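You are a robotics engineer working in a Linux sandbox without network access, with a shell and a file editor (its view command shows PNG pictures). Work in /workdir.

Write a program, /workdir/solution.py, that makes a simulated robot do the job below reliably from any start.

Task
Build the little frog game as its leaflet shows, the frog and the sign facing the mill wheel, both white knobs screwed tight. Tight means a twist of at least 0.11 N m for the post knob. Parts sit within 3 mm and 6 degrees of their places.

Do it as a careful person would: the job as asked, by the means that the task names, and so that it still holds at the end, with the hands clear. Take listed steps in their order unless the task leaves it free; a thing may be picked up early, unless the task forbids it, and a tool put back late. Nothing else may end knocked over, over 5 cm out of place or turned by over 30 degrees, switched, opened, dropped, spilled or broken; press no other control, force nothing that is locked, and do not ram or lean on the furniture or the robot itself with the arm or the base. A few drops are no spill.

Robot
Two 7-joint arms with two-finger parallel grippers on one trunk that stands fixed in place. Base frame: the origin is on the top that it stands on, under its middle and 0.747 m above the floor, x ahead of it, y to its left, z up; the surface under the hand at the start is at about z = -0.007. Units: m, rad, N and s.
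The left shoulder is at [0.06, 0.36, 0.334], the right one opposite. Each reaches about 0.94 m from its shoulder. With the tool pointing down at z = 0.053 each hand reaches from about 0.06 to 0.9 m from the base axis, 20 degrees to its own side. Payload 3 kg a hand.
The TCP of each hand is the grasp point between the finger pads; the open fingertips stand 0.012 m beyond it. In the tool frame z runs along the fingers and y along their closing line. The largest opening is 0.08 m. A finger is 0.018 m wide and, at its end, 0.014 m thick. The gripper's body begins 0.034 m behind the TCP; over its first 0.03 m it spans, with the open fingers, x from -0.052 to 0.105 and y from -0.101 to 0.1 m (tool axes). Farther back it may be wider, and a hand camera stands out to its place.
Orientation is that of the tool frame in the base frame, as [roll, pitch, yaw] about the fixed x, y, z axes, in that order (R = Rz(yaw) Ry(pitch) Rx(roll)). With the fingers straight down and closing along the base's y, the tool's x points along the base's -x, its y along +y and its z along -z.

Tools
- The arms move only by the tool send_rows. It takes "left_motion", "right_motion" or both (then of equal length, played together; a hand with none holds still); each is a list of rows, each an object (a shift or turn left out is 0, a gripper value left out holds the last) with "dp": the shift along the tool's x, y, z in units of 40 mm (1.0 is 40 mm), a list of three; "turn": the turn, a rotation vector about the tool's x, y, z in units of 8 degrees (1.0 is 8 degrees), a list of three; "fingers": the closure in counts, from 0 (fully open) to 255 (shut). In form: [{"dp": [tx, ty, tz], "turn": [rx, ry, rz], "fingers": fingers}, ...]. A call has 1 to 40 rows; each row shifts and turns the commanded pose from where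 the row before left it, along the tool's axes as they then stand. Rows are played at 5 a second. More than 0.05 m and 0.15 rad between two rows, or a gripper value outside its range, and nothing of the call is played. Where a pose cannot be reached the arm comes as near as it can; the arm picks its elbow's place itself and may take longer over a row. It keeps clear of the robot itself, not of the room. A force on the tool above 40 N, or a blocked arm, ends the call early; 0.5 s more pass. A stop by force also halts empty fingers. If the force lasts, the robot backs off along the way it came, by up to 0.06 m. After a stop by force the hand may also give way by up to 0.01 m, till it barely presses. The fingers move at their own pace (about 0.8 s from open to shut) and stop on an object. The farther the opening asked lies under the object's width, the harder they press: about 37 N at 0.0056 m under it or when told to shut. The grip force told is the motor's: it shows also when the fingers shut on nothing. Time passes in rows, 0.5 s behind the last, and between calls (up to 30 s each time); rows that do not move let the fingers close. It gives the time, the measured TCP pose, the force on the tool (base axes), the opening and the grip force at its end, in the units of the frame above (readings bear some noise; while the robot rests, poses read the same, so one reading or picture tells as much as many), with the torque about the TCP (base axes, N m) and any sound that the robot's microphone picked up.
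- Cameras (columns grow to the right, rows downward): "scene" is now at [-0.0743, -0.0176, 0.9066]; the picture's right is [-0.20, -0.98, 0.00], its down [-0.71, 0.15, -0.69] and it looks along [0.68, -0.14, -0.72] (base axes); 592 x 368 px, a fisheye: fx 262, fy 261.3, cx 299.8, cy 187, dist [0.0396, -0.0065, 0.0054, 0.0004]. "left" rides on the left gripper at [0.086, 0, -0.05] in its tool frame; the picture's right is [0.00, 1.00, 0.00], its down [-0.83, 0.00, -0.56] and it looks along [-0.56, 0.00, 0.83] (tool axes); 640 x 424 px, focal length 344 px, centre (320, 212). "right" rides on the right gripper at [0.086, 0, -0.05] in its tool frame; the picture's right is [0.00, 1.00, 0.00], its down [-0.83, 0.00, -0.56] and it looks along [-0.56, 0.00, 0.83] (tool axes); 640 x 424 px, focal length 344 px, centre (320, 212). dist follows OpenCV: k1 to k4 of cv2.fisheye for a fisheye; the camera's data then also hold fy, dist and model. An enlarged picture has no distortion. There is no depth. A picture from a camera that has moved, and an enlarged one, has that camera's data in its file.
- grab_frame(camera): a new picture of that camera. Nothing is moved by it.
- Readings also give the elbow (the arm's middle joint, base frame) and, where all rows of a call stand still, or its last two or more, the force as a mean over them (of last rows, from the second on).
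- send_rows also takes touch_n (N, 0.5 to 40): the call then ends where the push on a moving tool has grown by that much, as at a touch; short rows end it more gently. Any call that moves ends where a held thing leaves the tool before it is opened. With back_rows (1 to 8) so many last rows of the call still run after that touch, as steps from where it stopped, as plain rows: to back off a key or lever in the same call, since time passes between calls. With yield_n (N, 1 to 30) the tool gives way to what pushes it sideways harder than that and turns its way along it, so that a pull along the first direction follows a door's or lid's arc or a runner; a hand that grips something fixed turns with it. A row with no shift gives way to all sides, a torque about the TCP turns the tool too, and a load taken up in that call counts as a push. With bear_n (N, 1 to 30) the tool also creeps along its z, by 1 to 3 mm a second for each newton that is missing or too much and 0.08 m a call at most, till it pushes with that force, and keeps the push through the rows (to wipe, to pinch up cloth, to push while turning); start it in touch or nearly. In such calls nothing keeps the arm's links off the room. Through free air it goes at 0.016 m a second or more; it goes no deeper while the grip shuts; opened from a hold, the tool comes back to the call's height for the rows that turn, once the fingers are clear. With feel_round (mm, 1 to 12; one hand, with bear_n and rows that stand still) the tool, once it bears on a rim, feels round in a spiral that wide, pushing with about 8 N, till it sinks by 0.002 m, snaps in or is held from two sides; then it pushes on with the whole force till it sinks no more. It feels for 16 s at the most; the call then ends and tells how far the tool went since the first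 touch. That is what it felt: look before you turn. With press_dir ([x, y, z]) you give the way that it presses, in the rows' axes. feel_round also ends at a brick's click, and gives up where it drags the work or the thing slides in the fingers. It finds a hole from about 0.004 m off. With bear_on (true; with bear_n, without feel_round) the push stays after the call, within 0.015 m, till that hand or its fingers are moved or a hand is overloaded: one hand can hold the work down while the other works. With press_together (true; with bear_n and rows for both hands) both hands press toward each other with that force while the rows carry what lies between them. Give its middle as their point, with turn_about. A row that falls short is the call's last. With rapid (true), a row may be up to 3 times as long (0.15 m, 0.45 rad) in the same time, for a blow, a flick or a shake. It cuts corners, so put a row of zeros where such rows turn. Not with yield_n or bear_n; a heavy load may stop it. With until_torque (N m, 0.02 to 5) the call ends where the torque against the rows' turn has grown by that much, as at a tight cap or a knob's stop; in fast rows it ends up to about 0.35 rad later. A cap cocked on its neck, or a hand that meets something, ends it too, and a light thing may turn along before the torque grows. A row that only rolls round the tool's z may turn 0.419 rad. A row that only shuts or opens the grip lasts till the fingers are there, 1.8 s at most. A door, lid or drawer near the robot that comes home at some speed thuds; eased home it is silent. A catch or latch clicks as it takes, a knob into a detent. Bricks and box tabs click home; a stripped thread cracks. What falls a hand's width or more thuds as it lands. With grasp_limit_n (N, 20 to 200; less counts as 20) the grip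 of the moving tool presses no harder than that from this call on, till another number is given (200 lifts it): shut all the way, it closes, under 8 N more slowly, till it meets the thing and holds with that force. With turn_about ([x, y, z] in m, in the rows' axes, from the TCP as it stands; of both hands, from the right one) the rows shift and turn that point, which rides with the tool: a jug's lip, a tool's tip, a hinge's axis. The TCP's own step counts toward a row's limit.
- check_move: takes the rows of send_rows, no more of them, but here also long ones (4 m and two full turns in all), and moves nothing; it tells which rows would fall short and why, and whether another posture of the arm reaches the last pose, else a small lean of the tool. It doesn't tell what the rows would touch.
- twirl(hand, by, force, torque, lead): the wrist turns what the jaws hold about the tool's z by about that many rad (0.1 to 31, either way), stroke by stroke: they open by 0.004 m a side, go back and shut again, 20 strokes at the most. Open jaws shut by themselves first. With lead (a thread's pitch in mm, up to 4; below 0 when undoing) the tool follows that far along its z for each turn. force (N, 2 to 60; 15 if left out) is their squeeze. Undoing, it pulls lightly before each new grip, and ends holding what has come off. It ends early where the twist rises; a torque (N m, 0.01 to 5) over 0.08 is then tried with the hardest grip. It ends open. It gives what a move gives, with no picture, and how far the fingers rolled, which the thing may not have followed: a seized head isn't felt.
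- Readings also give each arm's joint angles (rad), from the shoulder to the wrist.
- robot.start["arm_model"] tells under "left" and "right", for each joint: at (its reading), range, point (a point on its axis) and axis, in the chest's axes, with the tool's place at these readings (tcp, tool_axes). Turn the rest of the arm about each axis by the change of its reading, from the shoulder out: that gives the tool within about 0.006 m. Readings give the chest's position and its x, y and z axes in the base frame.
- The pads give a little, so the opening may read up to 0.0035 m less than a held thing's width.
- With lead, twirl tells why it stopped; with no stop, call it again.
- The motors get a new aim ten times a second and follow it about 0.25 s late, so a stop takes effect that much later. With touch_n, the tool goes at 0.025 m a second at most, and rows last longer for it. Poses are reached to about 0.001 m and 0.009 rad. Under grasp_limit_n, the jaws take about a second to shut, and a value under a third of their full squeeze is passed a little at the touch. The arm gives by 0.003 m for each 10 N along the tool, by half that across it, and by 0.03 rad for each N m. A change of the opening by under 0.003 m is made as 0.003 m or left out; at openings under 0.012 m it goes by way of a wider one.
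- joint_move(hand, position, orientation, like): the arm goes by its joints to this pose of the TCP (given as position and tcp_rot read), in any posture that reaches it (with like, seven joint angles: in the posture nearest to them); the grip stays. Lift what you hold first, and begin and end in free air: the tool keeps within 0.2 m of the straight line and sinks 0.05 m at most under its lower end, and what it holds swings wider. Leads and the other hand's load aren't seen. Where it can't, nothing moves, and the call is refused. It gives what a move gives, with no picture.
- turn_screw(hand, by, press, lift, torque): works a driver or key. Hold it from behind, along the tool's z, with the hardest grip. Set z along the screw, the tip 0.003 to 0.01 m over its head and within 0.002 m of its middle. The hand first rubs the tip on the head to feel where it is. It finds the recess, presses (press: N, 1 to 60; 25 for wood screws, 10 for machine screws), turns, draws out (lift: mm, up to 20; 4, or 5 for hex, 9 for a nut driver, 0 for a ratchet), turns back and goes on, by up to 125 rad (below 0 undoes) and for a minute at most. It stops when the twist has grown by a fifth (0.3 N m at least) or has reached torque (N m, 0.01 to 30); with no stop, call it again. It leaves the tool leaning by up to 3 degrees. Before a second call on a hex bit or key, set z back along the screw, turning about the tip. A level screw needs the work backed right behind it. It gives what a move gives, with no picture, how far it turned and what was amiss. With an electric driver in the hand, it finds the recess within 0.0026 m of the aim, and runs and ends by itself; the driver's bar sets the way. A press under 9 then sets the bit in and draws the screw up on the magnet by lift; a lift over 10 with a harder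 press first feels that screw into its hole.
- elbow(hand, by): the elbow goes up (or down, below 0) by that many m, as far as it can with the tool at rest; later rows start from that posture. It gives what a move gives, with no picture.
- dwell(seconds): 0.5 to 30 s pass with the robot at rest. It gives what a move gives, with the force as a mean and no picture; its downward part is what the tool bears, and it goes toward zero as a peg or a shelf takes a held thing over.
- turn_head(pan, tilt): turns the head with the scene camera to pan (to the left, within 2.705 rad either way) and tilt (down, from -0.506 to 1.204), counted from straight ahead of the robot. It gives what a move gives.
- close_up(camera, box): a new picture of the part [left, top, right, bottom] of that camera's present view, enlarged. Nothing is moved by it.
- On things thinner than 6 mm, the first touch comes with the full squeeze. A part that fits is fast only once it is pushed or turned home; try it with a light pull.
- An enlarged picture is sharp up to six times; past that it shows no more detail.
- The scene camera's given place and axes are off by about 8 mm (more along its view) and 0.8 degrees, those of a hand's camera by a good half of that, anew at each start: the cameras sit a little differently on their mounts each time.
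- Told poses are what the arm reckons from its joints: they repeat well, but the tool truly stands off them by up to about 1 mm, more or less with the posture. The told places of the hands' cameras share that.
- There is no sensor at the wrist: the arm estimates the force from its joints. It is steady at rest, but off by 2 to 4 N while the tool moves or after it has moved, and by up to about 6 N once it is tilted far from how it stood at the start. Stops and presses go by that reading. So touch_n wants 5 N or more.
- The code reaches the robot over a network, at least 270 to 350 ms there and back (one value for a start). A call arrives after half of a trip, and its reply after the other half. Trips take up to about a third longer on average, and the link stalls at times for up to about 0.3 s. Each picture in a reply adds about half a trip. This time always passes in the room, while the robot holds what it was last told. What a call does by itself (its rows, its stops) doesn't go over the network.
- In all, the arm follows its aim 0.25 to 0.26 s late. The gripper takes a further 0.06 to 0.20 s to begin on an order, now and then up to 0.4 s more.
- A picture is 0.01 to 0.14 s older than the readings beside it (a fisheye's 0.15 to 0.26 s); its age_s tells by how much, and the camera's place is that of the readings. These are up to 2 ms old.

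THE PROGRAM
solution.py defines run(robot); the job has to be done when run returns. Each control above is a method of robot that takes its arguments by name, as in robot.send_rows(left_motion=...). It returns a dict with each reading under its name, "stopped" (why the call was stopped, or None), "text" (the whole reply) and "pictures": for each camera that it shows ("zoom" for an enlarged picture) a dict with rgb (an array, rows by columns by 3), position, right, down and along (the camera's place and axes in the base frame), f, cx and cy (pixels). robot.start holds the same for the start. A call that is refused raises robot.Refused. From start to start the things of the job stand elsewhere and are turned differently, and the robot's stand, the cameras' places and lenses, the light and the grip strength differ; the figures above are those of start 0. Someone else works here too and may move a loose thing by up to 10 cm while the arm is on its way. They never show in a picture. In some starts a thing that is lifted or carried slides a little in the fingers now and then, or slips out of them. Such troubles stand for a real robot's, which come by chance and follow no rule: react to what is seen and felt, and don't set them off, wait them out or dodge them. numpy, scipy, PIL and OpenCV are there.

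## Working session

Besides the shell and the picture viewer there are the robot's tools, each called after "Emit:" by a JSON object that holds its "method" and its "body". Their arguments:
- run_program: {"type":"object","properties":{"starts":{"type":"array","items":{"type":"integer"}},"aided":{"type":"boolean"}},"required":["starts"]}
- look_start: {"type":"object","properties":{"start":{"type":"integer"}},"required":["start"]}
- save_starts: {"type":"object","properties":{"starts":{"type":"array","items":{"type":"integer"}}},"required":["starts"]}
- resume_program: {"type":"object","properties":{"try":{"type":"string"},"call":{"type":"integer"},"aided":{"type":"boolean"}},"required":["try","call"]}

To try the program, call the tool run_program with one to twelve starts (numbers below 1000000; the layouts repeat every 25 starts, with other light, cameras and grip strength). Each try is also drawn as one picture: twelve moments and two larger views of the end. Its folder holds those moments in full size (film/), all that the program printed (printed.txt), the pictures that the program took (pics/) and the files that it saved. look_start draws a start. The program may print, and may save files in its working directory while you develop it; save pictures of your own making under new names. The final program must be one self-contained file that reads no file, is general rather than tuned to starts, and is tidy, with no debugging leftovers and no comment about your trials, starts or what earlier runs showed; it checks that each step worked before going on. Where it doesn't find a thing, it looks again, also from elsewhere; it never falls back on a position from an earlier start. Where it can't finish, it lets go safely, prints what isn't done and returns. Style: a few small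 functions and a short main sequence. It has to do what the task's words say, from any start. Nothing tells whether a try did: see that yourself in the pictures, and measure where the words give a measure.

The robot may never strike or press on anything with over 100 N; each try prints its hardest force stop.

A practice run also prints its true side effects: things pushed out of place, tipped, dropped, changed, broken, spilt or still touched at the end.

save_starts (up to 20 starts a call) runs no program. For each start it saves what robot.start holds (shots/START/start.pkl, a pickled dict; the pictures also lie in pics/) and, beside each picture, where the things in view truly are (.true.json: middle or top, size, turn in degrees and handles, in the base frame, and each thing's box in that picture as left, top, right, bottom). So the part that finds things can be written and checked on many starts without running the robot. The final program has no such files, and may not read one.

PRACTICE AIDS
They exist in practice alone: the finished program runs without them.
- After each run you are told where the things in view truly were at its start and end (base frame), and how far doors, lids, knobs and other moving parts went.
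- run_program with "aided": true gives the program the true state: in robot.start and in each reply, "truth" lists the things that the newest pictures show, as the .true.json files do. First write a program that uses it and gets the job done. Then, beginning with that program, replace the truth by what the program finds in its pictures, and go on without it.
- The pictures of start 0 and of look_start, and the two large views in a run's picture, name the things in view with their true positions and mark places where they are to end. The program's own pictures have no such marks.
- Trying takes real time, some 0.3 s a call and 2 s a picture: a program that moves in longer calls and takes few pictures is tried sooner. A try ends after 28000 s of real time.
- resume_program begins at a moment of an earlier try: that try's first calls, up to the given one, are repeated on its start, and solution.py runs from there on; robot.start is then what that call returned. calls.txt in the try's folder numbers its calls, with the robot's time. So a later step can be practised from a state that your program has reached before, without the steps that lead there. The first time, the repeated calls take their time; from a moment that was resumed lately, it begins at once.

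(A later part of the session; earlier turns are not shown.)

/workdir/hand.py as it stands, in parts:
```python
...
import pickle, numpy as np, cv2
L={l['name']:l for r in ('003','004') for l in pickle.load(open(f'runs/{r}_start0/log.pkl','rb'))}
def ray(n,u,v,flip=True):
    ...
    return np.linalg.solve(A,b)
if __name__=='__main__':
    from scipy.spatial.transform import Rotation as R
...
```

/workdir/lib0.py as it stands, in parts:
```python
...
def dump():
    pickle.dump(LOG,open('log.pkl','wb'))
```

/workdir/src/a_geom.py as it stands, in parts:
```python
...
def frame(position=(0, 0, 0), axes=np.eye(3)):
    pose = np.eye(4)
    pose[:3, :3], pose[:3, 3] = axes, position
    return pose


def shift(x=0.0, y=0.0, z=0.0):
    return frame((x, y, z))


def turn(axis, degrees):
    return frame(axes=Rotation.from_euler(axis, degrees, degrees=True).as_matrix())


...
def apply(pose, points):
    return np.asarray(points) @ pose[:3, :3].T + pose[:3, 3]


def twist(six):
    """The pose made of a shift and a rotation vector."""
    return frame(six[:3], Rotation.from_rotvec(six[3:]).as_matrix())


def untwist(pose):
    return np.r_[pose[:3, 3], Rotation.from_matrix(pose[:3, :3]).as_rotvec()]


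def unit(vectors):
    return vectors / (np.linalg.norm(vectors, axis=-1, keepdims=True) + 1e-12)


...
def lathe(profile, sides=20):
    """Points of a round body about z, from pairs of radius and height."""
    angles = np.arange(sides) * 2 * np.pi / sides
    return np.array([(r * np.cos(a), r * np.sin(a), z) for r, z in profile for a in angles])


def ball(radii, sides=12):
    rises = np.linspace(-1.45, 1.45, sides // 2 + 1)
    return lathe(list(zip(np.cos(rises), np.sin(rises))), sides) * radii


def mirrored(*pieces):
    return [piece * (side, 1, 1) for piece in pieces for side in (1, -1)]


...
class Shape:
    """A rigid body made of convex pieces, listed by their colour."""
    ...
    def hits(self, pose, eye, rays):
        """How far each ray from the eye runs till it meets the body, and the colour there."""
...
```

View /workdir/v/a.png

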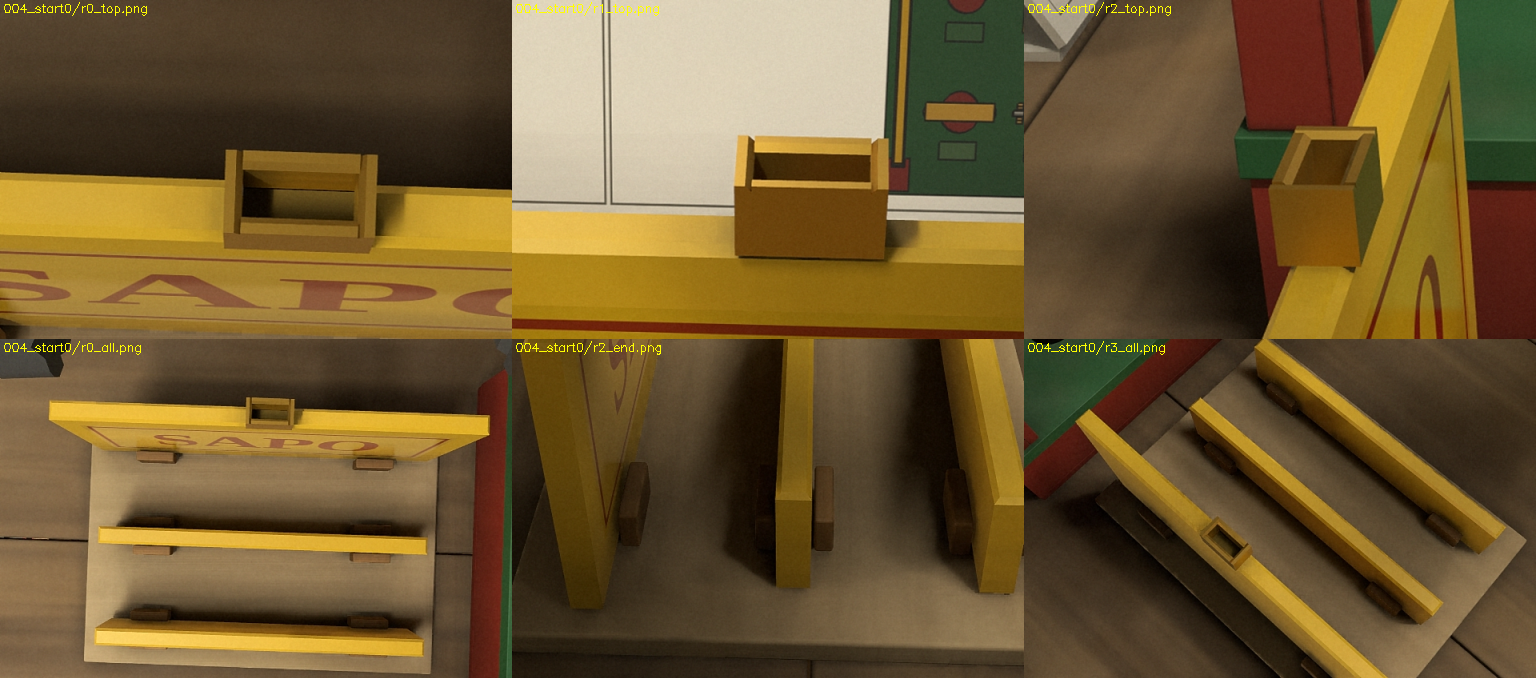

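```bash
cd /workdir; cat > src/c_vision.py <<'EOF'


# ---------------------------------------------------------------- matching outlines to pictures

def likeness(rgb, colour):
    """How much each pixel looks like the colour; a clear edge is a drop by about one."""
    r, g, b = np.moveaxis(np.log(rgb + 6), -1, 0)
    name = COLOURS[colour]
    if name == "yellow":
        return (np.minimum(r, g) - b) / 0.5
    if name == "white":
        return (b - 0.6 * np.maximum(r, g)) / 0.3
    if name == "pale":
        return (g + b) / 0.6
    return (g - r) / 0.35 if name == "green" else (r - g) / 0.35


class View:
    """A picture and the pose of the camera that took it."""

    def __init__(self, picture, pose):
        self.rgb = cv2.GaussianBlur(picture["rgb"].astype(np.float32), (0, 0), 0.8)
        self.f, self.centre = picture["f"], np.array([picture["cx"], picture["cy"]]) - 0.5
        self.size = np.array(self.rgb.shape[1::-1])
        self.pose = pose

    def project(self, points):
        local = apply(inv(self.pose), points)
        depth = np.maximum(local[..., 2], 1e-3)
        return local[..., :2] / depth[..., None] * self.f + self.centre, depth

    def shows(self, pixels, border=4):
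        return ((pixels > border) & (pixels < self.size - 1 - border)).all(-1)

    def sample(self, pixels):
        return cv2.remap(self.rgb, pixels.astype(np.float32), None, cv2.INTER_LINEAR,
                         borderMode=cv2.BORDER_REPLICATE)


def outline(shape, pose, view, others=(), limit=500):
    """Points, outward directions and colours of the body's visible colour borders."""
    eye = view.pose[:3, 3]
    points = apply(pose, shape.edges[:, 0])
    along, first, second = np.moveaxis(shape.edges[:, 1:] @ pose[:3, :3].T, 1, 0)
    rays = points - eye
    rim = (np.sum(first * rays, 1) < 0) != (np.sum(second * rays, 1) < 0)
    pick = np.flatnonzero(rim & view.shows(view.project(points)[0])
                          & (shape.edge_colours != COLOURS.index("plain")))
    pick = pick[::len(pick) // limit + 1]
    points, colours = points[pick], shape.edge_colours[pick]
    outward = unit(np.cross(along[pick], rays[pick]))
    outward *= np.sign(np.sum(outward * (first + second)[pick], 1))[:, None]
    reach = np.linalg.norm(rays[pick], axis=1)
    beside = unit(rays[pick] + outward * np.maximum(0.6 * MM, 2 * reach / view.f)[:, None])
    nearest, behind = shape.hits(pose, eye, beside)
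    for other, place in others:
        distance, colour = other.hits(place, eye, beside)
        behind = np.where(distance < nearest, colour, behind)
        nearest = np.minimum(distance, nearest)
    seen = (nearest > reach - 2 * MM) & (behind != colours)
    return points[seen], outward[seen], colours[seen]


def match_edges(view, points, outward, colours, reach):
    """How far outward of each outline point the picture's edge lies, and how clear that is."""
    pixels, depth = view.project(points)
    normal = view.project(points + outward * MM)[0] - pixels
    scale = np.linalg.norm(normal, axis=1) / MM
    normal = unit(normal)
    span = reach * np.median(scale)
    stride = max(1.0, span / 16)
    steps = np.arange(-int(span / stride) - 5, int(span / stride) + 6) * stride
    lines = pixels[:, None] + normal[:, None] * steps[:, None]
    across = (normal[:, ::-1] * (1.5, -1.5))[:, None]
    profile = sum(view.sample(lines + k * across) for k in (-1, 0, 1)) / 3
    like = np.zeros(profile.shape[:2])
    for colour in set(colours):
        like[colours == colour] = likeness(profile[colours == colour], colour)
    drop = np.clip(like[:, :-6] - like[:, 6:], 0, 1)
    change = np.linalg.norm(profile[:, 3:-1] - profile[:, 1:-3], axis=2)
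    contrast = np.sqrt(change[:, 1:-1] / (change.max(1, keepdims=True) + 1e-6))
    peak = (change[:, 1:-1] >= change[:, :-2]) & (change[:, 1:-1] >= change[:, 2:])
    merit = peak * contrast * (0.1 + drop) * np.exp(-0.5 * (steps[3:-3] / max(span, 2)) ** 2)
    rows, best = np.arange(len(points)), merit.argmax(1)
    before, at, after = (change[rows, best + k] for k in range(3))
    fine = np.clip((after - before) / (2 * (2 * at - before - after) + 1e-6), -0.5, 0.5)
    offset = (steps[3:-3][best] + fine * stride) / scale
    return offset, drop[rows, best] * peak[rows, best], np.maximum(0.25 * MM, 0.6 * depth / view.f)


def refine(shape, pose, views, others=(), reaches=(6, 4, 2.5, 1.5, 1), slack=(0.02,) * 3 + (0.5,) * 3):
    """Moves the pose till the outline lies on the edges; slack is how far it may go, axis by axis."""
    middle = frame(apply(pose, shape.middle))
    start, moved, stiffness = pose, np.zeros(6), 1 / np.square(slack)
    for reach in np.array(reaches) * MM:
        rows = []
        for view in views:
            points, outward, colours = outline(shape, pose, view, others)
            if len(points):
                levers = np.cross(points - apply(pose, shape.middle), outward)
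                found = match_edges(view, points, outward, colours, reach)
                rows.append(np.column_stack([outward, levers, *found]))
        if not rows:
            break
        rows, step = np.vstack(rows), np.zeros(6)
        slopes, (offset, clear, noise) = rows[:, :6], rows[:, 6:].T
        for width in (reach, reach / 2, reach / 4):
            misfit = (offset - slopes @ step) / np.maximum(width, noise)
            weight = clear / (1 + misfit ** 2) ** 2 / (noise ** 2 + width ** 2) / 8
            step = np.linalg.solve(slopes.T * weight @ slopes + np.diag(stiffness),
                                   slopes.T * weight @ offset - stiffness * moved)
        moved += step
        pose = middle @ twist(moved) @ inv(middle) @ start
    return pose


def agreement(shape, pose, views, others=()):
    """For each picture that shows the body, the share of its outline that lies on clear edges."""
    shares = []
    for view in views:
        points, outward, colours = outline(shape, pose, view, others)
        if len(points) > 12:
            offset, clear, noise = match_edges(view, points, outward, colours, MM)
            shares.append(np.mean(np.minimum(1, 2 * clear) * (abs(offset) < 2.5 * noise)))
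    return np.array(shares or [0.0])
EOF
cat > dev.py <<'EOF'
import pickle, glob, time
def load(*names):
    return ''.join(open(f).read() for f in sorted(glob.glob('src/*.py')) if f[4] in names)
exec(load('a','c'))
np.set_printoptions(precision=2,suppress=True,linewidth=170)
def told(p): return frame(p['position'],Rotation.from_matrix(np.c_[p['right'],p['down'],p['along']]).as_matrix())
def draw(view,items,others=(),rot=True,scale=1):
    im=np.clip(view.rgb[:,:,::-1]*1.2,0,255).astype(np.uint8).copy()
    if scale!=1: im=cv2.resize(im,None,fx=scale,fy=scale)
    for sh,T in items:
        P,o,c=outline(sh,T,view,[x for x in others if x[1] is not T],limit=3000)
        for u in (view.project(P)[0]+.5)*scale-.5:
            cv2.circle(im,(int(u[0]*16),int(u[1]*16)),14,(255,255,0),-1,cv2.LINE_AA,4)
    return np.ascontiguousarray(im[::-1,::-1]) if rot else im
def sheet(ims,cols,name='v/a.png',s=1,crop=0):
    if crop: ims=[i[:,max(0,(i.shape[1]-crop)//2):(i.shape[1]+crop)//2] for i in ims]
    h=max(i.shape[0] for i in ims); w=max(i.shape[1] for i in ims);o=[]
    for i in ims:
        c=np.zeros((h,w,3),np.uint8); c[:i.shape[0],:i.shape[1]]=i;o.append(c)
    while len(o)%cols: o.append(np.zeros((h,w,3),np.uint8))
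    g=np.vstack([np.hstack(o[i:i+cols]) for i in range(0,len(o),cols)])
    cv2.imwrite(name,g if s==1 else cv2.resize(g,None,fx=s,fy=s,interpolation=cv2.INTER_AREA))
def show(T): return f"{np.round(T[:3,3]*1000,1)} {np.round(Rotation.from_matrix(T[:3,:3]).as_euler('xyz',degrees=True),1)}"
def param_jac(build,prm,free,sh,T,P,out):
    """d(outward offset)/d(param): via support vertices of the owning piece"""
    Pl=apply(inv(T),P); ol=out@T[:3,:3]
    base=[p*MM for g in build(**prm).values() for p in g]
    d=np.array([np.abs((Pl@h.equations[:,:3].T+h.equations[:,3]).max(1)) + np.abs((ol@h.points.T).max(1)-np.sum(ol*Pl,1)) for h in sh.hulls]); own=d.argmin(0)
    J=np.zeros((len(P),len(free)))
    W={}
    for k in set(own):
        m=own==k; s=ol[m]@base[k].T; ok=s>s.max(1,keepdims=True)-2e-6
        w=ok/(np.linalg.norm(Pl[m][:,None]-base[k],axis=2)+1e-6); W[k]=w/w.sum(1,keepdims=True)
    for j,n in enumerate(free):
        new=[p*MM for g in build(**{**prm,n:prm[n]+0.01}).values() for p in g]
        for k in W:
            dv=(new[k]-base[k])/0.01
            if np.abs(dv).max()>0: J[own==k,j]=np.sum((W[k]@dv)*ol[own==k],1)
    return J
EOF
cat > fitcase.py <<'EOF'
from dev import *
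L={l['name']:l for r in ('003','004') for l in pickle.load(open(f'runs/{r}_start0/log.pkl','rb'))}
def build(W,D,H,th,bw,bd,px,py,pw,hf,ht,lip,lt,hl,hlt,fy,fw,fl,ft,fh,sy,s1,s2,sr,sh,kx,kt,kw,kh,kb,ks,str_,sth):
    red=[box(bw,bd,(0,H-th))]
    a=pw/2
    red+=mirrored(box(pw,pw,(H,H+hf))+(px,-py,0),box(pw,pw,(H,H+ht))+(px,py,0),
       *[box(lt,(a,a+lip),(H,H+hl))+(px+s*(a-lt/2),-py,0) for s in (1,-1)],
       *[box(lt,(-a-lip,-a),(H,H+hl))+(px+s*(a-lt/2),py,0) for s in (1,-1)],
       *[box((-a-lip,-a),lt,(H,H+hlt))+(px,py+s*(a-lt/2),0) for s in (1,-1)])
    y=mirrored(box((fw/2-ft,fw/2),fl,(H,H+fh))+(0,fy,0),lathe([(sr,H),(sr,H+sh)])+(s1,sy,0),lathe([(sr,H),(sr,H+sh)])+(s2,sy,0),
        box(kt,kw,(H,H+kb))+(kx,sy,0),*[np.vstack([box(kt,(ks,kw/2),(H+kb,H+kh-3)),box(kt,(ks+2,kw/2),(H+kb+1,H+kh))])*(1,s,1)+(kx,sy,0) for s in (1,-1)])
    y+=[box(fw,ft,(H,H+fh))+(0,fy+s*(fl-ft)/2,0) for s in (1,-1)]
    return dict(green=[box(W,D,(H-th,H))],red=red,yellow=y,white=mirrored(lathe([(str_,H+ht),(str_,H+ht+sth-1.2),(str_-1.2,H+ht+sth)])+(px,py,0)))
prm=dict(W=260,D=240,H=56,th=8,bw=252,bd=232,px=118,py=108,pw=20,hf=42,ht=103,lip=7,lt=4,hl=40,hlt=100,fy=33,fw=48,fl=61,ft=3,fh=5,sy=-57,s1=47,s2=93,sr=6.5,sh=12,kx=21,kt=5,kw=16,kh=29,kb=20,ks=3,str_=3.5,sth=12)
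names=[n for n in L if n[0]=='c' or n[:2]=='lc']
grp=sorted({n.split('_')[0] for n in names})
V={n:View(L[n]['pic'],told(L[n]['pic'])) for n in names}
T=shift(.376,.093,-.007)@turn('z',-92)
mount={'left':np.zeros(6),'right':np.zeros(6)}; per={g:np.zeros(6) for g in grp}
def setp():
    for n in names: V[n].pose=told(L[n]['pic'])@twist(mount[L[n]['hand']]+per[n.split('_')[0]])
free=list(prm); p0=dict(prm)
for it,reach in enumerate([10,10,8,6,5,4,3,3,2,2,1.5,1,1,1]):
    sh=Shape(**build(**prm)); setp(); N=len(free)+4+12+6*len(grp); A=[];R=[];Wt=[]
    for n in names:
        v=V[n];P,o,c=outline(sh,T,v,limit=2500)
        if not len(P): continue
        off,cl,no=match_edges(v,P,o,c,reach*MM)
        J=np.zeros((len(P),N)); k=len(free)
        if it>1: J[:,:k]=param_jac(build,prm,free,sh,T,P,o)
        J[:,k:k+3]=o; J[:,k+3]=np.cross(P-T[:3,3],o)[:,2]
        Pc=apply(inv(v.pose),P);oc=o@v.pose[:3,:3];Jc=-np.c_[oc,np.cross(Pc,oc)]
        h=k+4+6*(L[n]['hand']=='right');J[:,h:h+6]=Jc; g=k+16+6*grp.index(n.split('_')[0]);J[:,g:g+6]=Jc
        A.append(J);R.append(np.c_[off,cl,no])
    A=np.vstack(A);off,cl,no=np.vstack(R).T
    sig=np.r_[[3]*k,[.01,.01,.0003,.1],([.006]*3+[.01]*3)*2,([.0005]*3+[.001]*3)*len(grp)]
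    cur=np.r_[[prm[f]-p0[f] for f in free],0,0,T[2,3]+.007,0,mount['left'],mount['right'],np.ravel([per[g] for g in grp])]
    x=np.zeros(N)
    for wd in (1,.5,.25):
        w=cl/(1+((off-A@x)/np.maximum(no,wd*reach*MM))**2)**2/(no**2+(wd*reach*MM)**2)
        x=np.linalg.solve(A.T*w@A+np.diag(1/sig**2),A.T*w@off-cur/sig**2)
    for j,f in enumerate(free): prm[f]+=x[j]
    T=shift(*x[k:k+3])@T@turn('z',np.degrees(x[k+3])); mount['left']+=x[k+4:k+10];mount['right']+=x[k+10:k+16]
    for j,g in enumerate(grp): per[g]+=x[k+16+6*j:k+22+6*j]
    print(it,np.median(abs(off-A@x)[cl>.5])*1000)
setp()
print({k:round(float(v),2) for k,v in prm.items()}); print(show(T)); print({k:v*1000 for k,v in mount.items()})
for g in grp: print(g,per[g]*1000)
pickle.dump((mount,T),open('mount0.pkl','wb'))
sh=Shape(**build(**prm))
sheet([draw(V[n],[(sh,T)]) for n in ('lc1','c3_fork','c1_post','c3_fpost','c3_frame','c3_post')],3,s=0.8)
EOF
time python3 fitcase.py
```

```text
0 0.7753969542691787
1 0.7040814834884244
2 0.22991714921622824
3 0.2062903940298021
4 0.1929530493169323
5 0.17555503154070615
6 0.1578105137739413
7 0.15554247253107026
8 0.13991148221513555
9 0.13889048507636126
10 0.1316393950461597
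11 0.12283938201831615
12 0.12150861540214525
13 0.12164312198946722
{'W': 259.65, 'D': 239.6, 'H': 58.66, 'th': 9.4, 'bw': 255.8, 'bd': 235.67, 'px': 118.07, 'py': 108.03, 'pw': 18.37, 'hf': 41.73, 'ht': 99.77, 'lip': 6.98, 'lt': 3.54, 'hl': 41.61, 'hlt': 99.53, 'fy': 35.02, 'fw': 47.24, 'fl': 59.16, 'ft': 2.98, 'fh': 6.05, 'sy': -55.02, 's1': 47.03, 's2': 93.01, 'sr': 6.53, 'sh': 12.25, 'kx': 21.05, 'kt': 4.82, 'kw': 15.73, 'kh': 29.33, 'kb': 22.2, 'ks': 3.2, 'str_': 2.66, 'sth': 11.64}
[375.7  93.4  -6.7] [  0.    0.  -92.1]
{'left': array([ 5.26,  2.9 ,  0.05, -3.76,  3.64, -0.17]), 'right': array([-5.37,  0.48,  1.1 , -6.39, -0.12,  2.05])}
c0 [-0.16  0.67  0.36  0.54 -0.44  0.94]
c1 [ 0.1   0.22 -0.05  0.17 -0.54  0.66]
c2 [-0.14  0.17  0.58  0.03  0.19  0.38]
c3 [ 0.33 -0.18 -0.59 -0.06  0.31  0.69]
c4 [ 0.43 -0.22 -0.27  0.11 -0.15 -0.34]
c5 [-0.15 -0.56 -0.13 -0.37  0.15 -1.48]
c6 [-0.46 -0.11  0.11 -0.48  0.47 -0.83]
lc0 [ 0.03  0.42  0.06  0.09 -0.48  0.15]
lc1 [ 0.22  0.   -0.07  0.01  0.23  0.23]
lc2 [-0.13 -0.14 -0.06  0.2   0.32 -0.12]
lc3 [-0.08 -0.26  0.08 -0.34 -0.03 -0.27]
real	0m15.316s
user	0m28.951s
sys	0m0.483s
```

View /workdir/v/a.png

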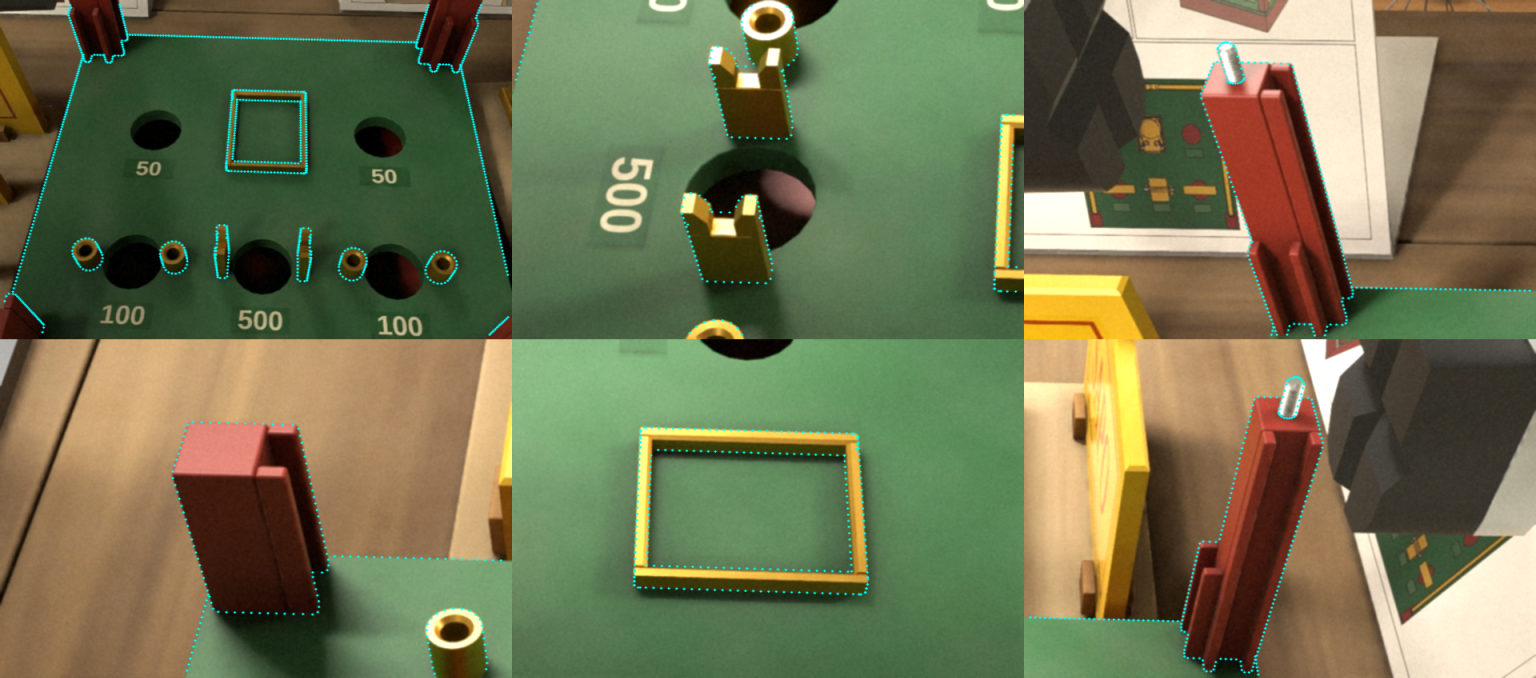

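```bash
cd /workdir; cat > fitparts.py <<'EOF'
from dev import *
import sys
L={l['name']:l for r in ('003','004') for l in pickle.load(open(f'runs/{r}_start0/log.pkl','rb'))}
mount,TC=pickle.load(open('mount0.pkl','rb'))
def fit(build,prm,Ts,names,reaches=(5,4,4,3,3,2,2,1.5,1,1),fixed=(),psig=3,flat=True):
    """Ts: list of poses; names: list of lists of view names"""
    grp=sorted({n.split('_')[0] for ns in names for n in ns}); per={g:np.zeros(6) for g in grp}
    V={n:View(L[n]['pic'],told(L[n]['pic'])) for ns in names for n in ns}
    def setp():
        for n in V: V[n].pose=told(L[n]['pic'])@twist(mount[L[n]['hand']]+per[n.split('_')[0]])
    free=[f for f in prm if f not in fixed]; p0=dict(prm); k=len(free); m=6*len(Ts); mv=np.zeros(m); T0=list(Ts); Ts=list(Ts)
    for it,reach in enumerate(reaches):
        sh=Shape(spacing=1 if k<0 else 2,**build(**prm)); setp(); N=k+m+6*len(grp); A=[];R=[]
        for i,T in enumerate(Ts):
          for n in names[i]:
            v=V[n];P,o,c=outline(sh,T,v,limit=2500)
            if not len(P): continue
            off,cl,no=match_edges(v,P,o,c,reach*MM); J=np.zeros((len(P),N))
            if it>0: J[:,:k]=param_jac(build,prm,free,sh,T,P,o)
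            J[:,k+6*i:k+6*i+6]=np.c_[o,np.cross(P-T[:3,3],o)]
            Pc=apply(inv(v.pose),P);oc=o@v.pose[:3,:3];g=k+m+6*grp.index(n.split('_')[0]);J[:,g:g+6]=-np.c_[oc,np.cross(Pc,oc)]
            A.append(J);R.append(np.c_[off,cl,no])
        A=np.vstack(A);off,cl,no=np.vstack(R).T
        sig=np.r_[[psig]*k,[.002,.002,.0002,.001,.001,.1] if flat else [.01]*3+[.3]*3,([.01]*3+[.3]*3)*(len(Ts)-1),([.0003]*3+[.0007]*3)*len(grp)]
        cur=np.r_[[prm[f]-p0[f] for f in free],mv,np.ravel([per[g] for g in grp])]; x=np.zeros(N)
        for wd in (1,.5,.25):
            w=cl/(1+((off-A@x)/np.maximum(no,wd*reach*MM))**2)**2/(no**2+(wd*reach*MM)**2)
            x=np.linalg.solve(A.T*w@A+np.diag(1/sig**2),A.T*w@off-cur/sig**2)
        for j,f in enumerate(free): prm[f]+=x[j]
        mv+=x[k:k+m]
        for i in range(len(Ts)): c=frame(T0[i][:3,3]); Ts[i]=c@twist(mv[6*i:6*i+6])@inv(c)@T0[i]
        for j,g in enumerate(grp): per[g]+=x[k+m+6*j:k+m+6*j+6]
    setp(); sh=Shape(**build(**prm))
    print(build.__name__,round(np.median(abs(off-A@x)[cl>.5])*1000,2),{k:round(float(v),1) for k,v in prm.items()},[show(T) for T in Ts])
    print('   ',[agreement(sh,T,[V[n] for n in ns]) for T,ns in zip(Ts,names)], sh.bounds.ravel()*1000)
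    return [draw(V[n],[(sh,T)]) for T,ns in zip(Ts,names) for n in ns]
def rx(p,a): return apply(turn('x',a),p)
def ry(p,a): return apply(turn('y',a),p)
def frog(bw,bl,bh,ex,ey,ez,cy,cz,uw,ul,ut,uy,uz,ua,lw,ll,ly,lz,la,er,eyx,eyy,eyz,hx,hy,hz,hrx,hry,hrz,fx,fy,fz,fa):
    return dict(yellow=[box(bw,bl,(0,bh)),ball((ex,ey,ez),20)+(0,cy,cz),rx(box(uw,(-ul,8),ut),ua)+(0,uy,uz),rx(box(lw,(-ll,8),ut),la)+(0,ly,lz)]
      +mirrored(ball(er)+(eyx,eyy,eyz),ball((hrx,hry,hrz))+(hx,hy,hz),rx(box(4,5,18),fa)+(fx,fy,fz)),plain=[box(22,(-21,-10),(26,36))])
def wheel(pw,pr,pt,hr,hl,ar,al):
    return dict(yellow=[box(pw,2*pr,pt),box(pw,pt,2*pr),ry(lathe([(hr,-hl),(hr,hl)]),90)],white=[ry(lathe([(ar,-al),(ar,al)]),90)])
def bridge(W,D,z0,z1,t,lx,lr,tip,tr):
    xs=np.linspace(-W/2,W/2,7); zs=z1-(z1-z0)*(xs/W*2)**2
    return dict(yellow=[np.array([(xs[j],y,zs[j]-d) for j in (i,i+1) for y in (-D/2,D/2) for d in (0,t)]) for i in range(6)]+mirrored(lathe([(tr,0),(lr,tip),(lr,z0-2)],12)+(lx,0,0)))
def sun(R,r,t,cz,tw,tt,w):
    rays=[ry(np.vstack([box(2*r*np.sin(np.pi/12),t,2*r*np.cos(np.pi/12)),box(w,t,2*R)]),a)+(0,0,cz) for a in range(0,180,30)]
    return dict(yellow=rays+[box(tw,tt,(10,25))])
def knob(r0,r1,z1,r2,z2,r3,z3,z4):
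    return dict(white=[lathe([(r0,0),(r1,2),(r1,z1),(r2,z2),(r3,z3),(1,z4)],24)])
def side(Ln,t,h,c):
    return dict(yellow=[np.vstack([box(Ln,t,(c,h-c)),box(Ln-2*c,t-2*c,(0,h))])])
def sign(Ln,t,h,c,sw,st,sh):
    return dict(yellow=[np.vstack([box(Ln,t,(c,h-c)),box(Ln-2*c,t-2*c,(0,h))]),box(sw,st,(h,h+sh))])
def vs(k): return [f'b{i}_{k}' for i in (0,1,5,7)]
def P(x,y,z,yaw): return shift(x,y,z)@turn('z',yaw)
if __name__=='__main__':
    ims=[]
    ims+=fit(frog,dict(bw=40,bl=52,bh=8,ex=17,ey=21,ez=19,cy=4,cz=26,uw=30,ul=12,ut=5,uy=-17,uz=41,ua=-25,lw=28,ll=12,ly=-17,lz=23,la=0,er=5,eyx=9.5,eyy=-17,eyz=48,hx=14,hy=13,hz=15,hrx=6,hry=12,hrz=9,fx=15,fy=-17,fz=16,fa=-20),[P(.463,-.109,.002,-87)],[vs('frog')],fixed=('uy','ly'))
    ims+=fit(wheel,dict(pw=30,pr=19,pt=3,hr=4,hl=17,ar=2.5,al=27),[P(.401,-.167,.024,-87)@turn('x',15)],[vs('wheel')],flat=False)
    ims+=fit(sun,dict(R=26,r=22,t=8,cz=40,tw=16,tt=5,w=1),[P(.474,-.219,.002,-87)],[vs('sun')])
    ims+=fit(bridge,dict(W=56,D=14,z0=31,z1=41,t=7,lx=23,lr=2.5,tip=2,tr=1.2),[P(.332,-.147,.002,-114),P(.341,-.279,.009,108)@turn('y',-13)@turn('x',-97)@shift(0,0,-.0205)],[vs('br0'),vs('br1')])
    ims+=fit(knob,dict(r0=15,r1=16,z1=20,r2=13.5,z2=26,r3=7,z3=30,z4=32),[P(.314,-.073,.002,0),P(.449,-.284,.013,0)@turn('x',22)@shift(0,0,-.016)],[vs('k0')[:2],vs('k1')],fixed=('z2','r3'))[2:]
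    ims+=fit(side,dict(Ln=194,t=10,h=40,c=1),[P(.336,.365,.002,-92),P(.396,.363,.002,-92)],[['r0_all','r2_end','r3_all','r2_all','r0_end']]*2)[6:8]
    ims+=fit(sign,dict(Ln=213,t=10,h=98,c=1,sw=23,st=12,sh=12),[P(.456,.361,.002,-92)],[['r1_top','r2_top','r0_top','r3_top','r0_all','r2_end','r3_all','r2_all','r1_all']])[:2]
    sheet(ims,7,s=0.6,crop=440)
EOF
time python3 fitparts.py
```

```text
frog 0.07 {'bw': 40.1, 'bl': 51.4, 'bh': 6.6, 'ex': 18.2, 'ey': 21.2, 'ez': 17.8, 'cy': 3.3, 'cz': 23.7, 'uw': 27.1, 'ul': 10.7, 'ut': 4.7, 'uy': -17.0, 'uz': 39.9, 'ua': -24.3, 'lw': 26.3, 'll': 11.2, 'ly': -17.0, 'lz': 23.2, 'la': -0.6, 'er': 4.8, 'eyx': 9.1, 'eyy': -14.7, 'eyz': 46.4, 'hx': 14.0, 'hy': 10.8, 'hz': 15.2, 'hrx': 6.4, 'hry': 12.8, 'hrz': 9.7, 'fx': 13.9, 'fy': -17.2, 'fz': 15.3, 'fa': -20.1} ['[ 462.5 -108.8    1.9] [  0.   -0.  -86.8]']
    [array([0.8 , 0.83, 0.91, 0.82])] [-20.44 -28.27  -0.    20.44  25.7   51.14]
wheel 0.12 {'pw': 29.8, 'pr': 18.8, 'pt': 2.9, 'hr': 3.9, 'hl': 17.6, 'ar': 1.3, 'al': 26.9} ['[ 400.6 -167.3   22.8] [ 14.8   0.2 -87. ]']
    [array([0.96, 0.81, 0.9 , 0.7 ])] [-26.91 -18.79 -18.79  26.91  18.79  18.79]
sun 0.07 {'R': 25.8, 'r': 21.8, 't': 8.0, 'cz': 39.0, 'tw': 16.1, 'tt': 6.2, 'w': 1.8} ['[ 473.9 -218.3    1.9] [ -0.    0.  -86.9]']
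    [array([0.91, 0.95, 0.84, 0.87])] [-25.82  -3.98  10.    25.82   3.98  64.82]
bridge 0.04 {'W': 55.9, 'D': 14.0, 'z0': 32.4, 'z1': 40.4, 't': 9.1, 'lx': 23.0, 'lr': 3.0, 'tip': 1.2, 'tr': 2.5} ['[ 332.  -147.     1.8] [   0.    -0.  -113.5]', '[ 359.9 -273.1   11.2] [-97.3 -17.3 107.7]']
    [array([0.87, 0.97, 0.98, 0.87]), array([0.98, 1.  , 0.93, 0.94])] [-27.97  -7.01   0.    27.97   7.01  40.44]
knob 0.05 {'r0': 16.1, 'r1': 16.0, 'z1': 21.6, 'r2': 13.2, 'z2': 26.0, 'r3': 7.0, 'z3': 30.3, 'z4': 32.0} ['[313.9 -73.4   1.8] [ 0.  -0.   1.4]', '[ 448.2 -277.5   -1.8] [21.7  2.8 -3.7]']
    [array([0.94, 1.  ]), array([1.  , 0.97, 1.  , 0.99])] [-16.09 -16.09   0.    16.09  16.09  32.  ]
side 0.03 {'Ln': 193.5, 't': 10.1, 'h': 39.6, 'c': 1.5} ['[335.7 365.2   2. ] [  0.   -0.  -92.2]', '[395.5 362.9   1.9] [  0.   -0.2 -92.2]']
    [array([0.89, 0.85, 0.9 , 0.87]), array([0.95, 1.  , 0.89, 1.  , 1.  ])] [-96.74  -5.06   0.    96.74   5.06  39.58]
sign 0.03 {'Ln': 212.7, 't': 9.5, 'h': 97.5, 'c': 1.4, 'sw': 22.0, 'st': 12.0, 'sh': 12.1} ['[455.3 360.6   1.9] [  0.   -0.  -92.2]']
    [array([1.  , 0.99, 0.99, 0.76, 0.99, 0.89, 0.83, 0.91, 0.92])] [-106.35   -6.01    0.    106.35    6.01  109.58]
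real	0m5.779s
user	0m9.327s
sys	0m0.234s
```

View /workdir/v/a.png

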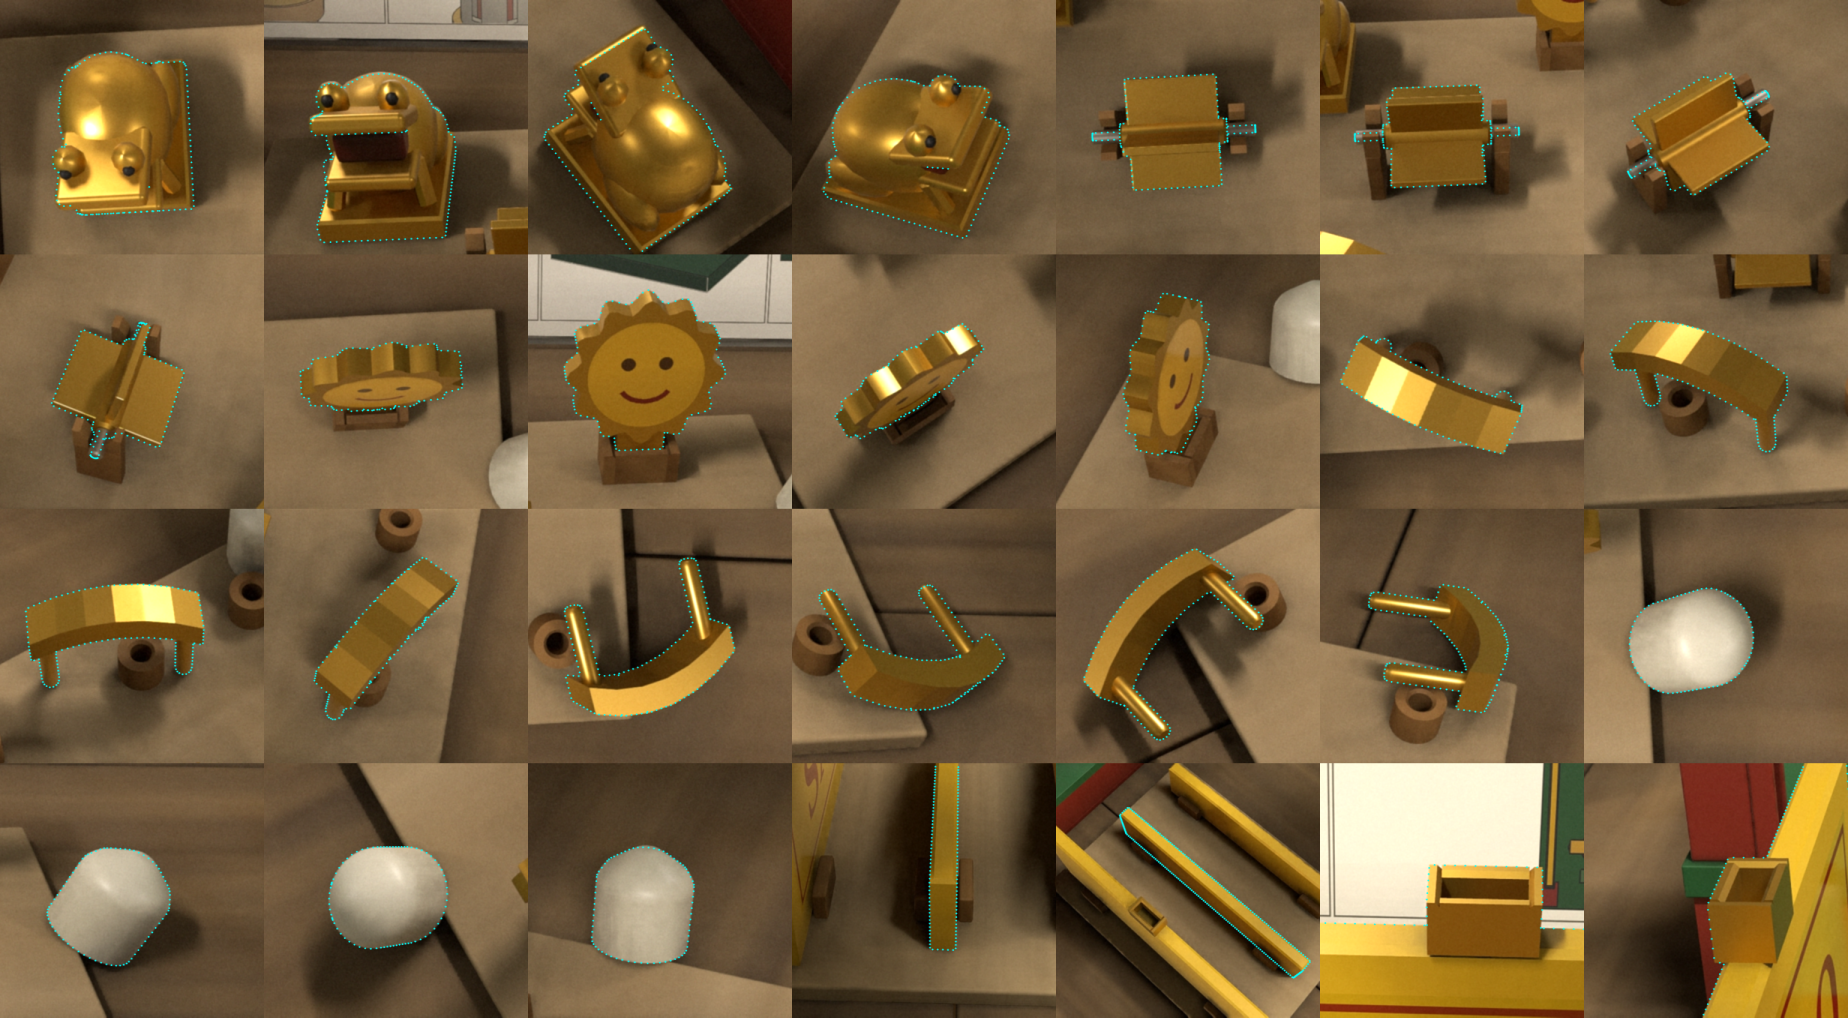

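```bash
cd /workdir; sed -i 's/\[.002,.002,.0002,.001,.001,.1\]/[.002,.002,.002,.001,.001,.1]/' fitparts.py; sed -i 's/P(.463,-.109,.002,-87)/P(.463,-.109,.001,-87)/; s/P(.332,-.147,.002,-114)/P(.332,-.147,.001,-114)/' fitparts.py; python3 fitparts.py | grep -v '^  '
cat > src/b_shapes.py <<'EOF'
DECK = 59


def case_shape():
    low, tall = (DECK, DECK + 41.7), (DECK, DECK + 99.8)
    lips = [box(3.6, (9, 16.1), low) + (118 + side, -108, 0) for side in (7.4, -7.4)]
    lips += [lip * (1, -1, 1) for lip in lips]
    lips += [box((101.9, 109), 3.6, tall) + (0, 108 + side, 0) for side in (7.4, -7.4)]
    posts = [box(18.3, 18.3, low) + (118, -108, 0), box(18.3, 18.3, tall) + (118, 108, 0)]
    prong = np.vstack([box(5, (3.1, 7.9), (22, 26)), box(5, (5.2, 7.9), (23, 29.2))])
    brass = mirrored(box((20.6, 23.6), (5.4, 64.6), (0, 6)),
                     *[lathe([(6.5, 0), (6.5, 12)]) + (x, -55, 0) for x in (47, 93)],
                     *[piece + (21, -55, 0) for piece in (box(5, 15.8, (0, 22)), prong, prong * (1, -1, 1))])
    brass += [box(47.2, (5.4, 8.4), (0, 6)), box(47.2, (61.6, 64.6), (0, 6))]
    return Shape(green=[box(259.7, 239.7, (DECK - 9.5, DECK))],
                 red=[box(255.8, 235.8, (0, DECK - 9.5))] + mirrored(*posts, *lips),
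                 yellow=[piece + (0, 0, DECK) for piece in brass],
                 plain=mirrored(lathe([(3, DECK + 100), (3, DECK + 112)], 8) + (118, 108, 0)))


def frog_shape():
    jaws = [apply(turn("x", -24), box(27.2, (-10.7, 8), 4.7)) + (0, -17, 41),
            box(26.4, (-28.2, -9), (22, 26.6))]
    limbs = mirrored(ball(4.8) + (9, -14.7, 47.5), ball((6.2, 12.8, 9.7)) + (14, 11, 16),
                     apply(turn("x", -20), box(4, 5, 18)) + (14, -17, 16))
    return Shape(yellow=[box(40, 51.8, (0, 7.8)), ball((18.1, 21.2, 17.8), 20) + (0, 3.2, 24.8), *jaws, *limbs],
                 plain=[box(22, (-21, -10), (26, 38))])


def wheel_shape():
    hub, axle = (apply(turn("y", 90), lathe([(r, -half), (r, half)], 12)) for r, half in ((4, 17.5), (2.5, 27)))
    return Shape(yellow=[box(29.9, 37.7, 3), box(29.9, 3, 37.7), hub], plain=[axle])


def bridge_shape():
    ribs = [box((x, x), 14, (-9, 0)) + (0, 0, 40.8 - 8 * (x / 28) ** 2) for x in np.linspace(-28, 28, 7)]
    legs = mirrored(lathe([(2.2, 0), (3, 1.5), (3, 30)], 12) + (23, 0, 0))
    return Shape(yellow=[np.vstack(pair) for pair in zip(ribs, ribs[1:])] + legs)


def sun_shape():
    ray = np.vstack([box(11.3, 8, 42.1), box(1.8, 8, 51.7)])
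    return Shape(yellow=[apply(turn("y", angle), ray) + (0, 0, 40) for angle in range(0, 180, 30)]
                 + [box(16, 6, (0, 25))])


def panel(length, height):
    return np.vstack([box(length, 10, (1.4, height - 1.4)), box(length - 2.8, 7.2, (0, height))])


def board_shape():
    holders = mirrored(box(5, 16, (9, 38)) + (21, -5, 0),
                       *[lathe([(7, 9), (7, 19)], 12) + (x, -71, 0) for x in (32, 78)])
    return Shape(3, pale=[box(210, 200, (0, 9))], plain=holders + [box(24, 14, (9, 21)) + (55, 65, 0)])


def rack_shape():
    clips = [box(24, 6, (9, 23)) + (65, slot + side, 0) for slot in (-60, 0, 60) for side in (9, -9)]
    return Shape(3, pale=[box(230, 170, (0, 9))], plain=mirrored(*clips))


def leaflet_shape():
    return Shape(4, white=[apply(turn("x", -28), box(420, (0, 3), (0, 300)))])


def hand_boxes(opening):
    """Low and high corners of the fingers, palm, camera and wrist, in the tool's frame."""
    finger = [box(18, (0, 14), (-7, 12)), box(20, (7, 21), (-16, -6)), box(22, (10, 26), (-35, -16))]
    body = [box(40, 202, (-110, -34)), box((-52, -20), 36, (-88, -50)), box((70, 108), 26, (-95, -54)),
            box((20, 70), 12, (-110, -72)), box(130, 130, (-290, -108))]
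    pieces = mirrored(*[piece[:, (1, 0, 2)] + (opening / MM / 2, 0, 0) for piece in finger])
    return np.array([piece[:, (1, 0, 2)] for piece in pieces] + body)[:, (0, -1)] * MM
EOF
cat > src/e_arm.py <<'EOF'


# ---------------------------------------------------------------- cameras and arms

DOWN = turn("y", 180)


def tool_pose(position, yaw, tilt=0.0):
    return shift(*position) @ turn("z", yaw) @ DOWN @ turn("y", tilt)


def told_pose(picture):
    axes = np.column_stack([picture["right"], picture["down"], picture["along"]])
    return frame(picture["position"], Rotation.from_matrix(axes).as_matrix())


class Arm:
    """One arm: where it is, where it was told to be, and how to get it elsewhere."""

    def __init__(self, robot, name):
        self.robot, self.name = robot, name
        self.side = 1 if name == "left" else -1
        self.shoulder = np.array(robot.start["arm_model"][name]["point"][0][:2])
        self.park = tool_pose((0.38, 0.6 * self.side, 0.44), -90 * self.side, -13)
        self.read(robot.start)
        self.aim, self.readings = self.tool, 1

    def read(self, reply):
        axes = Rotation.from_euler("xyz", reply[self.name + "_tcp_rot"]).as_matrix()
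        self.tool = frame(reply[self.name + "_position"], axes)
        self.opening = reply[self.name + "_grip_width"]
        self.reply = reply

    def follow(self, reply):
        """Takes in a reply; the aim is averaged toward the readings, which scatter about it."""
        self.read(reply)
        miss = untwist(inv(self.aim) @ self.tool)
        arrived = not reply["stopped"] and np.linalg.norm(miss[:3]) < 2.5 * MM and np.linalg.norm(miss[3:]) < 0.025
        self.readings = min(self.readings + 1, 10) if arrived else 1
        self.aim = self.aim @ twist(miss / self.readings)
        return arrived

    def coordinates(self, pose):
        """Position, lean and wrist turn of a pose; the turn is counted within the wrist's range."""
        axis = np.cross((0, 0, -1), pose[:3, 2])
        lean = unit(axis) * np.arctan2(np.linalg.norm(axis), -pose[2, 2])
        level = Rotation.from_rotvec(-lean).apply(-pose[:3, 0])
        middle = np.arctan2(*(pose[:2, 3] - self.shoulder)[::-1]) - self.side * np.pi / 4
        yaw = middle + (np.arctan2(level[1], level[0]) - middle + np.pi) % (2 * np.pi) - np.pi
        return np.r_[pose[:3, 3], lean, yaw]

    def between(self, poses, step=0.035, swing=0.13):
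        """The poses passed on the way through the given ones, without the first."""
        passed = []
        for a, b in itertools.pairwise(map(self.coordinates, poses)):
            angle = np.linalg.norm((b - a)[3:6]) + abs(b[6] - a[6])
            count = int(max(np.linalg.norm((b - a)[:3]) / step, angle / swing)) + 1
            passed += [twist(c[:6]) @ turn("z", np.degrees(c[6])) @ DOWN for c in np.linspace(a, b, count + 1)[1:]]
        return passed

    def rows(self, poses):
        steps = [untwist(inv(a) @ b) for a, b in itertools.pairwise([self.aim, *poses])]
        return {self.name + "_motion": [{"dp": (s[:3] / 0.04).tolist(), "turn": (np.degrees(s[3:]) / 8).tolist()}
                                        for s in steps]}

    def can_reach(self, *poses):
        way = self.between([self.aim, *poses], step=0.25, swing=0.8)
        return len(way) <= 40 and "fall short" not in self.robot.check_move(**self.rows(way))["text"]

    def move(self, *poses, step=0.035, **options):
        """Moves through the poses and tells whether the last one was reached."""
        way = self.between([self.aim, *poses], step)
        for first in range(0, len(way), 40):
            part = way[first:first + 40]
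            reply = self.robot.send_rows(**self.rows(part), **options)
            self.aim = part[-1]
            if not self.follow(reply):
                return False
        return True
EOF
python3 --version
cat src/a*.py src/b*.py src/c*.py src/e*.py > solution.py; cat >> solution.py <<'EOF'
import pickle,time
def run(robot):
    LOG={}
    def snap(name,cam,box=None):
        r=robot.grab_frame(camera=cam) if box is None else robot.close_up(camera=cam,box=box)
        LOG[name]=dict(pic=r['pictures'][cam if box is None else 'zoom'],cam=cam,tools={a.name:a.tool for a in arms},truth=r['truth'])
    arms=[Arm(robot,'left'),Arm(robot,'right')]
    robot.turn_head(pan=0.05,tilt=1.1)
    for a in arms:
        up=a.aim.copy(); up[2,3]=0.40
        print(a.move(up,a.park),a.reply[a.name+'_joint angles'],a.reply[a.name+'_elbow'])
    snap('scene','scene',[140,30,460,350]); snap('sceneR','scene',[280,110,440,270]); snap('sceneL','scene',[170,110,330,270])
    C=np.array([t for t in LOG['scene']['truth'] if 'case' in t['name']][0]['centre']); C[2]=0.055
    for a in arms:
        snap(a.name+'P',a.name); snap(a.name+'Pz',a.name,[130,70,510,322])
        cam=inv(a.tool)@told_pose(LOG[a.name+'P']['pic'])
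        for i,(yaw,tilt) in enumerate([(10,8),(90,0),(170,12),(90,36)]):
            T=tool_pose((0,0,0),-a.side*yaw,tilt); T[:3,3]=C-apply(T@cam,(0,-0.025,0.36))
            ok=a.move(T)
            if not ok: print('short',a.name,i,a.reply['text'][-300:])
            snap(f'{a.name}C{i}',a.name,[70,20,570,351])
        print(a.move(a.park),a.reply[a.name+'_joint angles'],a.reply[a.name+'_elbow'])
    pickle.dump(LOG,open('log.pkl','wb'))
EOF
```

```text
frog 0.07 {'bw': 40.1, 'bl': 51.3, 'bh': 6.6, 'ex': 18.3, 'ey': 21.2, 'ez': 18.1, 'cy': 3.3, 'cz': 23.5, 'uw': 27.1, 'ul': 10.8, 'ut': 4.7, 'uy': -17.0, 'uz': 40.1, 'ua': -24.2, 'lw': 26.4, 'll': 11.3, 'ly': -17.0, 'lz': 23.4, 'la': -0.5, 'er': 4.8, 'eyx': 9.1, 'eyy': -14.7, 'eyz': 46.5, 'hx': 14.0, 'hy': 10.9, 'hz': 15.2, 'hrx': 6.5, 'hry': 12.7, 'hrz': 9.7, 'fx': 13.8, 'fy': -18.6, 'fz': 13.1, 'fa': -20.0} ['[ 462.6 -108.8    1.5] [ -0.   -0.  -86.8]']
wheel 0.12 {'pw': 29.8, 'pr': 18.8, 'pt': 2.9, 'hr': 3.9, 'hl': 17.6, 'ar': 1.3, 'al': 26.9} ['[ 400.6 -167.3   22.8] [ 14.8   0.2 -87. ]']
sun 0.06 {'R': 25.8, 'r': 21.8, 't': 8.0, 'cz': 39.5, 'tw': 16.6, 'tt': 5.3, 'w': 1.8} ['[ 474.  -218.3    1.1] [ -0.    0.  -86.9]']
bridge 0.04 {'W': 56.0, 'D': 14.1, 'z0': 33.0, 'z1': 41.0, 't': 9.1, 'lx': 23.0, 'lr': 3.0, 'tip': 1.4, 'tr': 2.0} ['[ 331.9 -147.     0.6] [   0.    -0.  -113.6]', '[ 360.4 -273.2   10.6] [-97.3 -17.3 107.7]']
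knob 0.05 {'r0': 16.1, 'r1': 16.1, 'z1': 21.7, 'r2': 13.4, 'z2': 26.0, 'r3': 7.0, 'z3': 30.4, 'z4': 32.0} ['[313.8 -73.    0.6] [-0.  -0.   0.8]', '[ 448.4 -277.6   -2.5] [21.9  2.5 -2.6]']
side 0.03 {'Ln': 193.6, 't': 10.1, 'h': 40.6, 'c': 2.0} ['[335.6 365.1   1.1] [  0.   -0.  -92.2]', '[395.5 362.9   1.1] [  0.   -0.1 -92.2]']
sign 0.03 {'Ln': 212.9, 't': 9.6, 'h': 98.1, 'c': 1.6, 'sw': 22.0, 'st': 12.0, 'sh': 11.9} ['[455.4 360.5   1.2] [  0.   -0.  -92.2]']
Python 3.13.15
```

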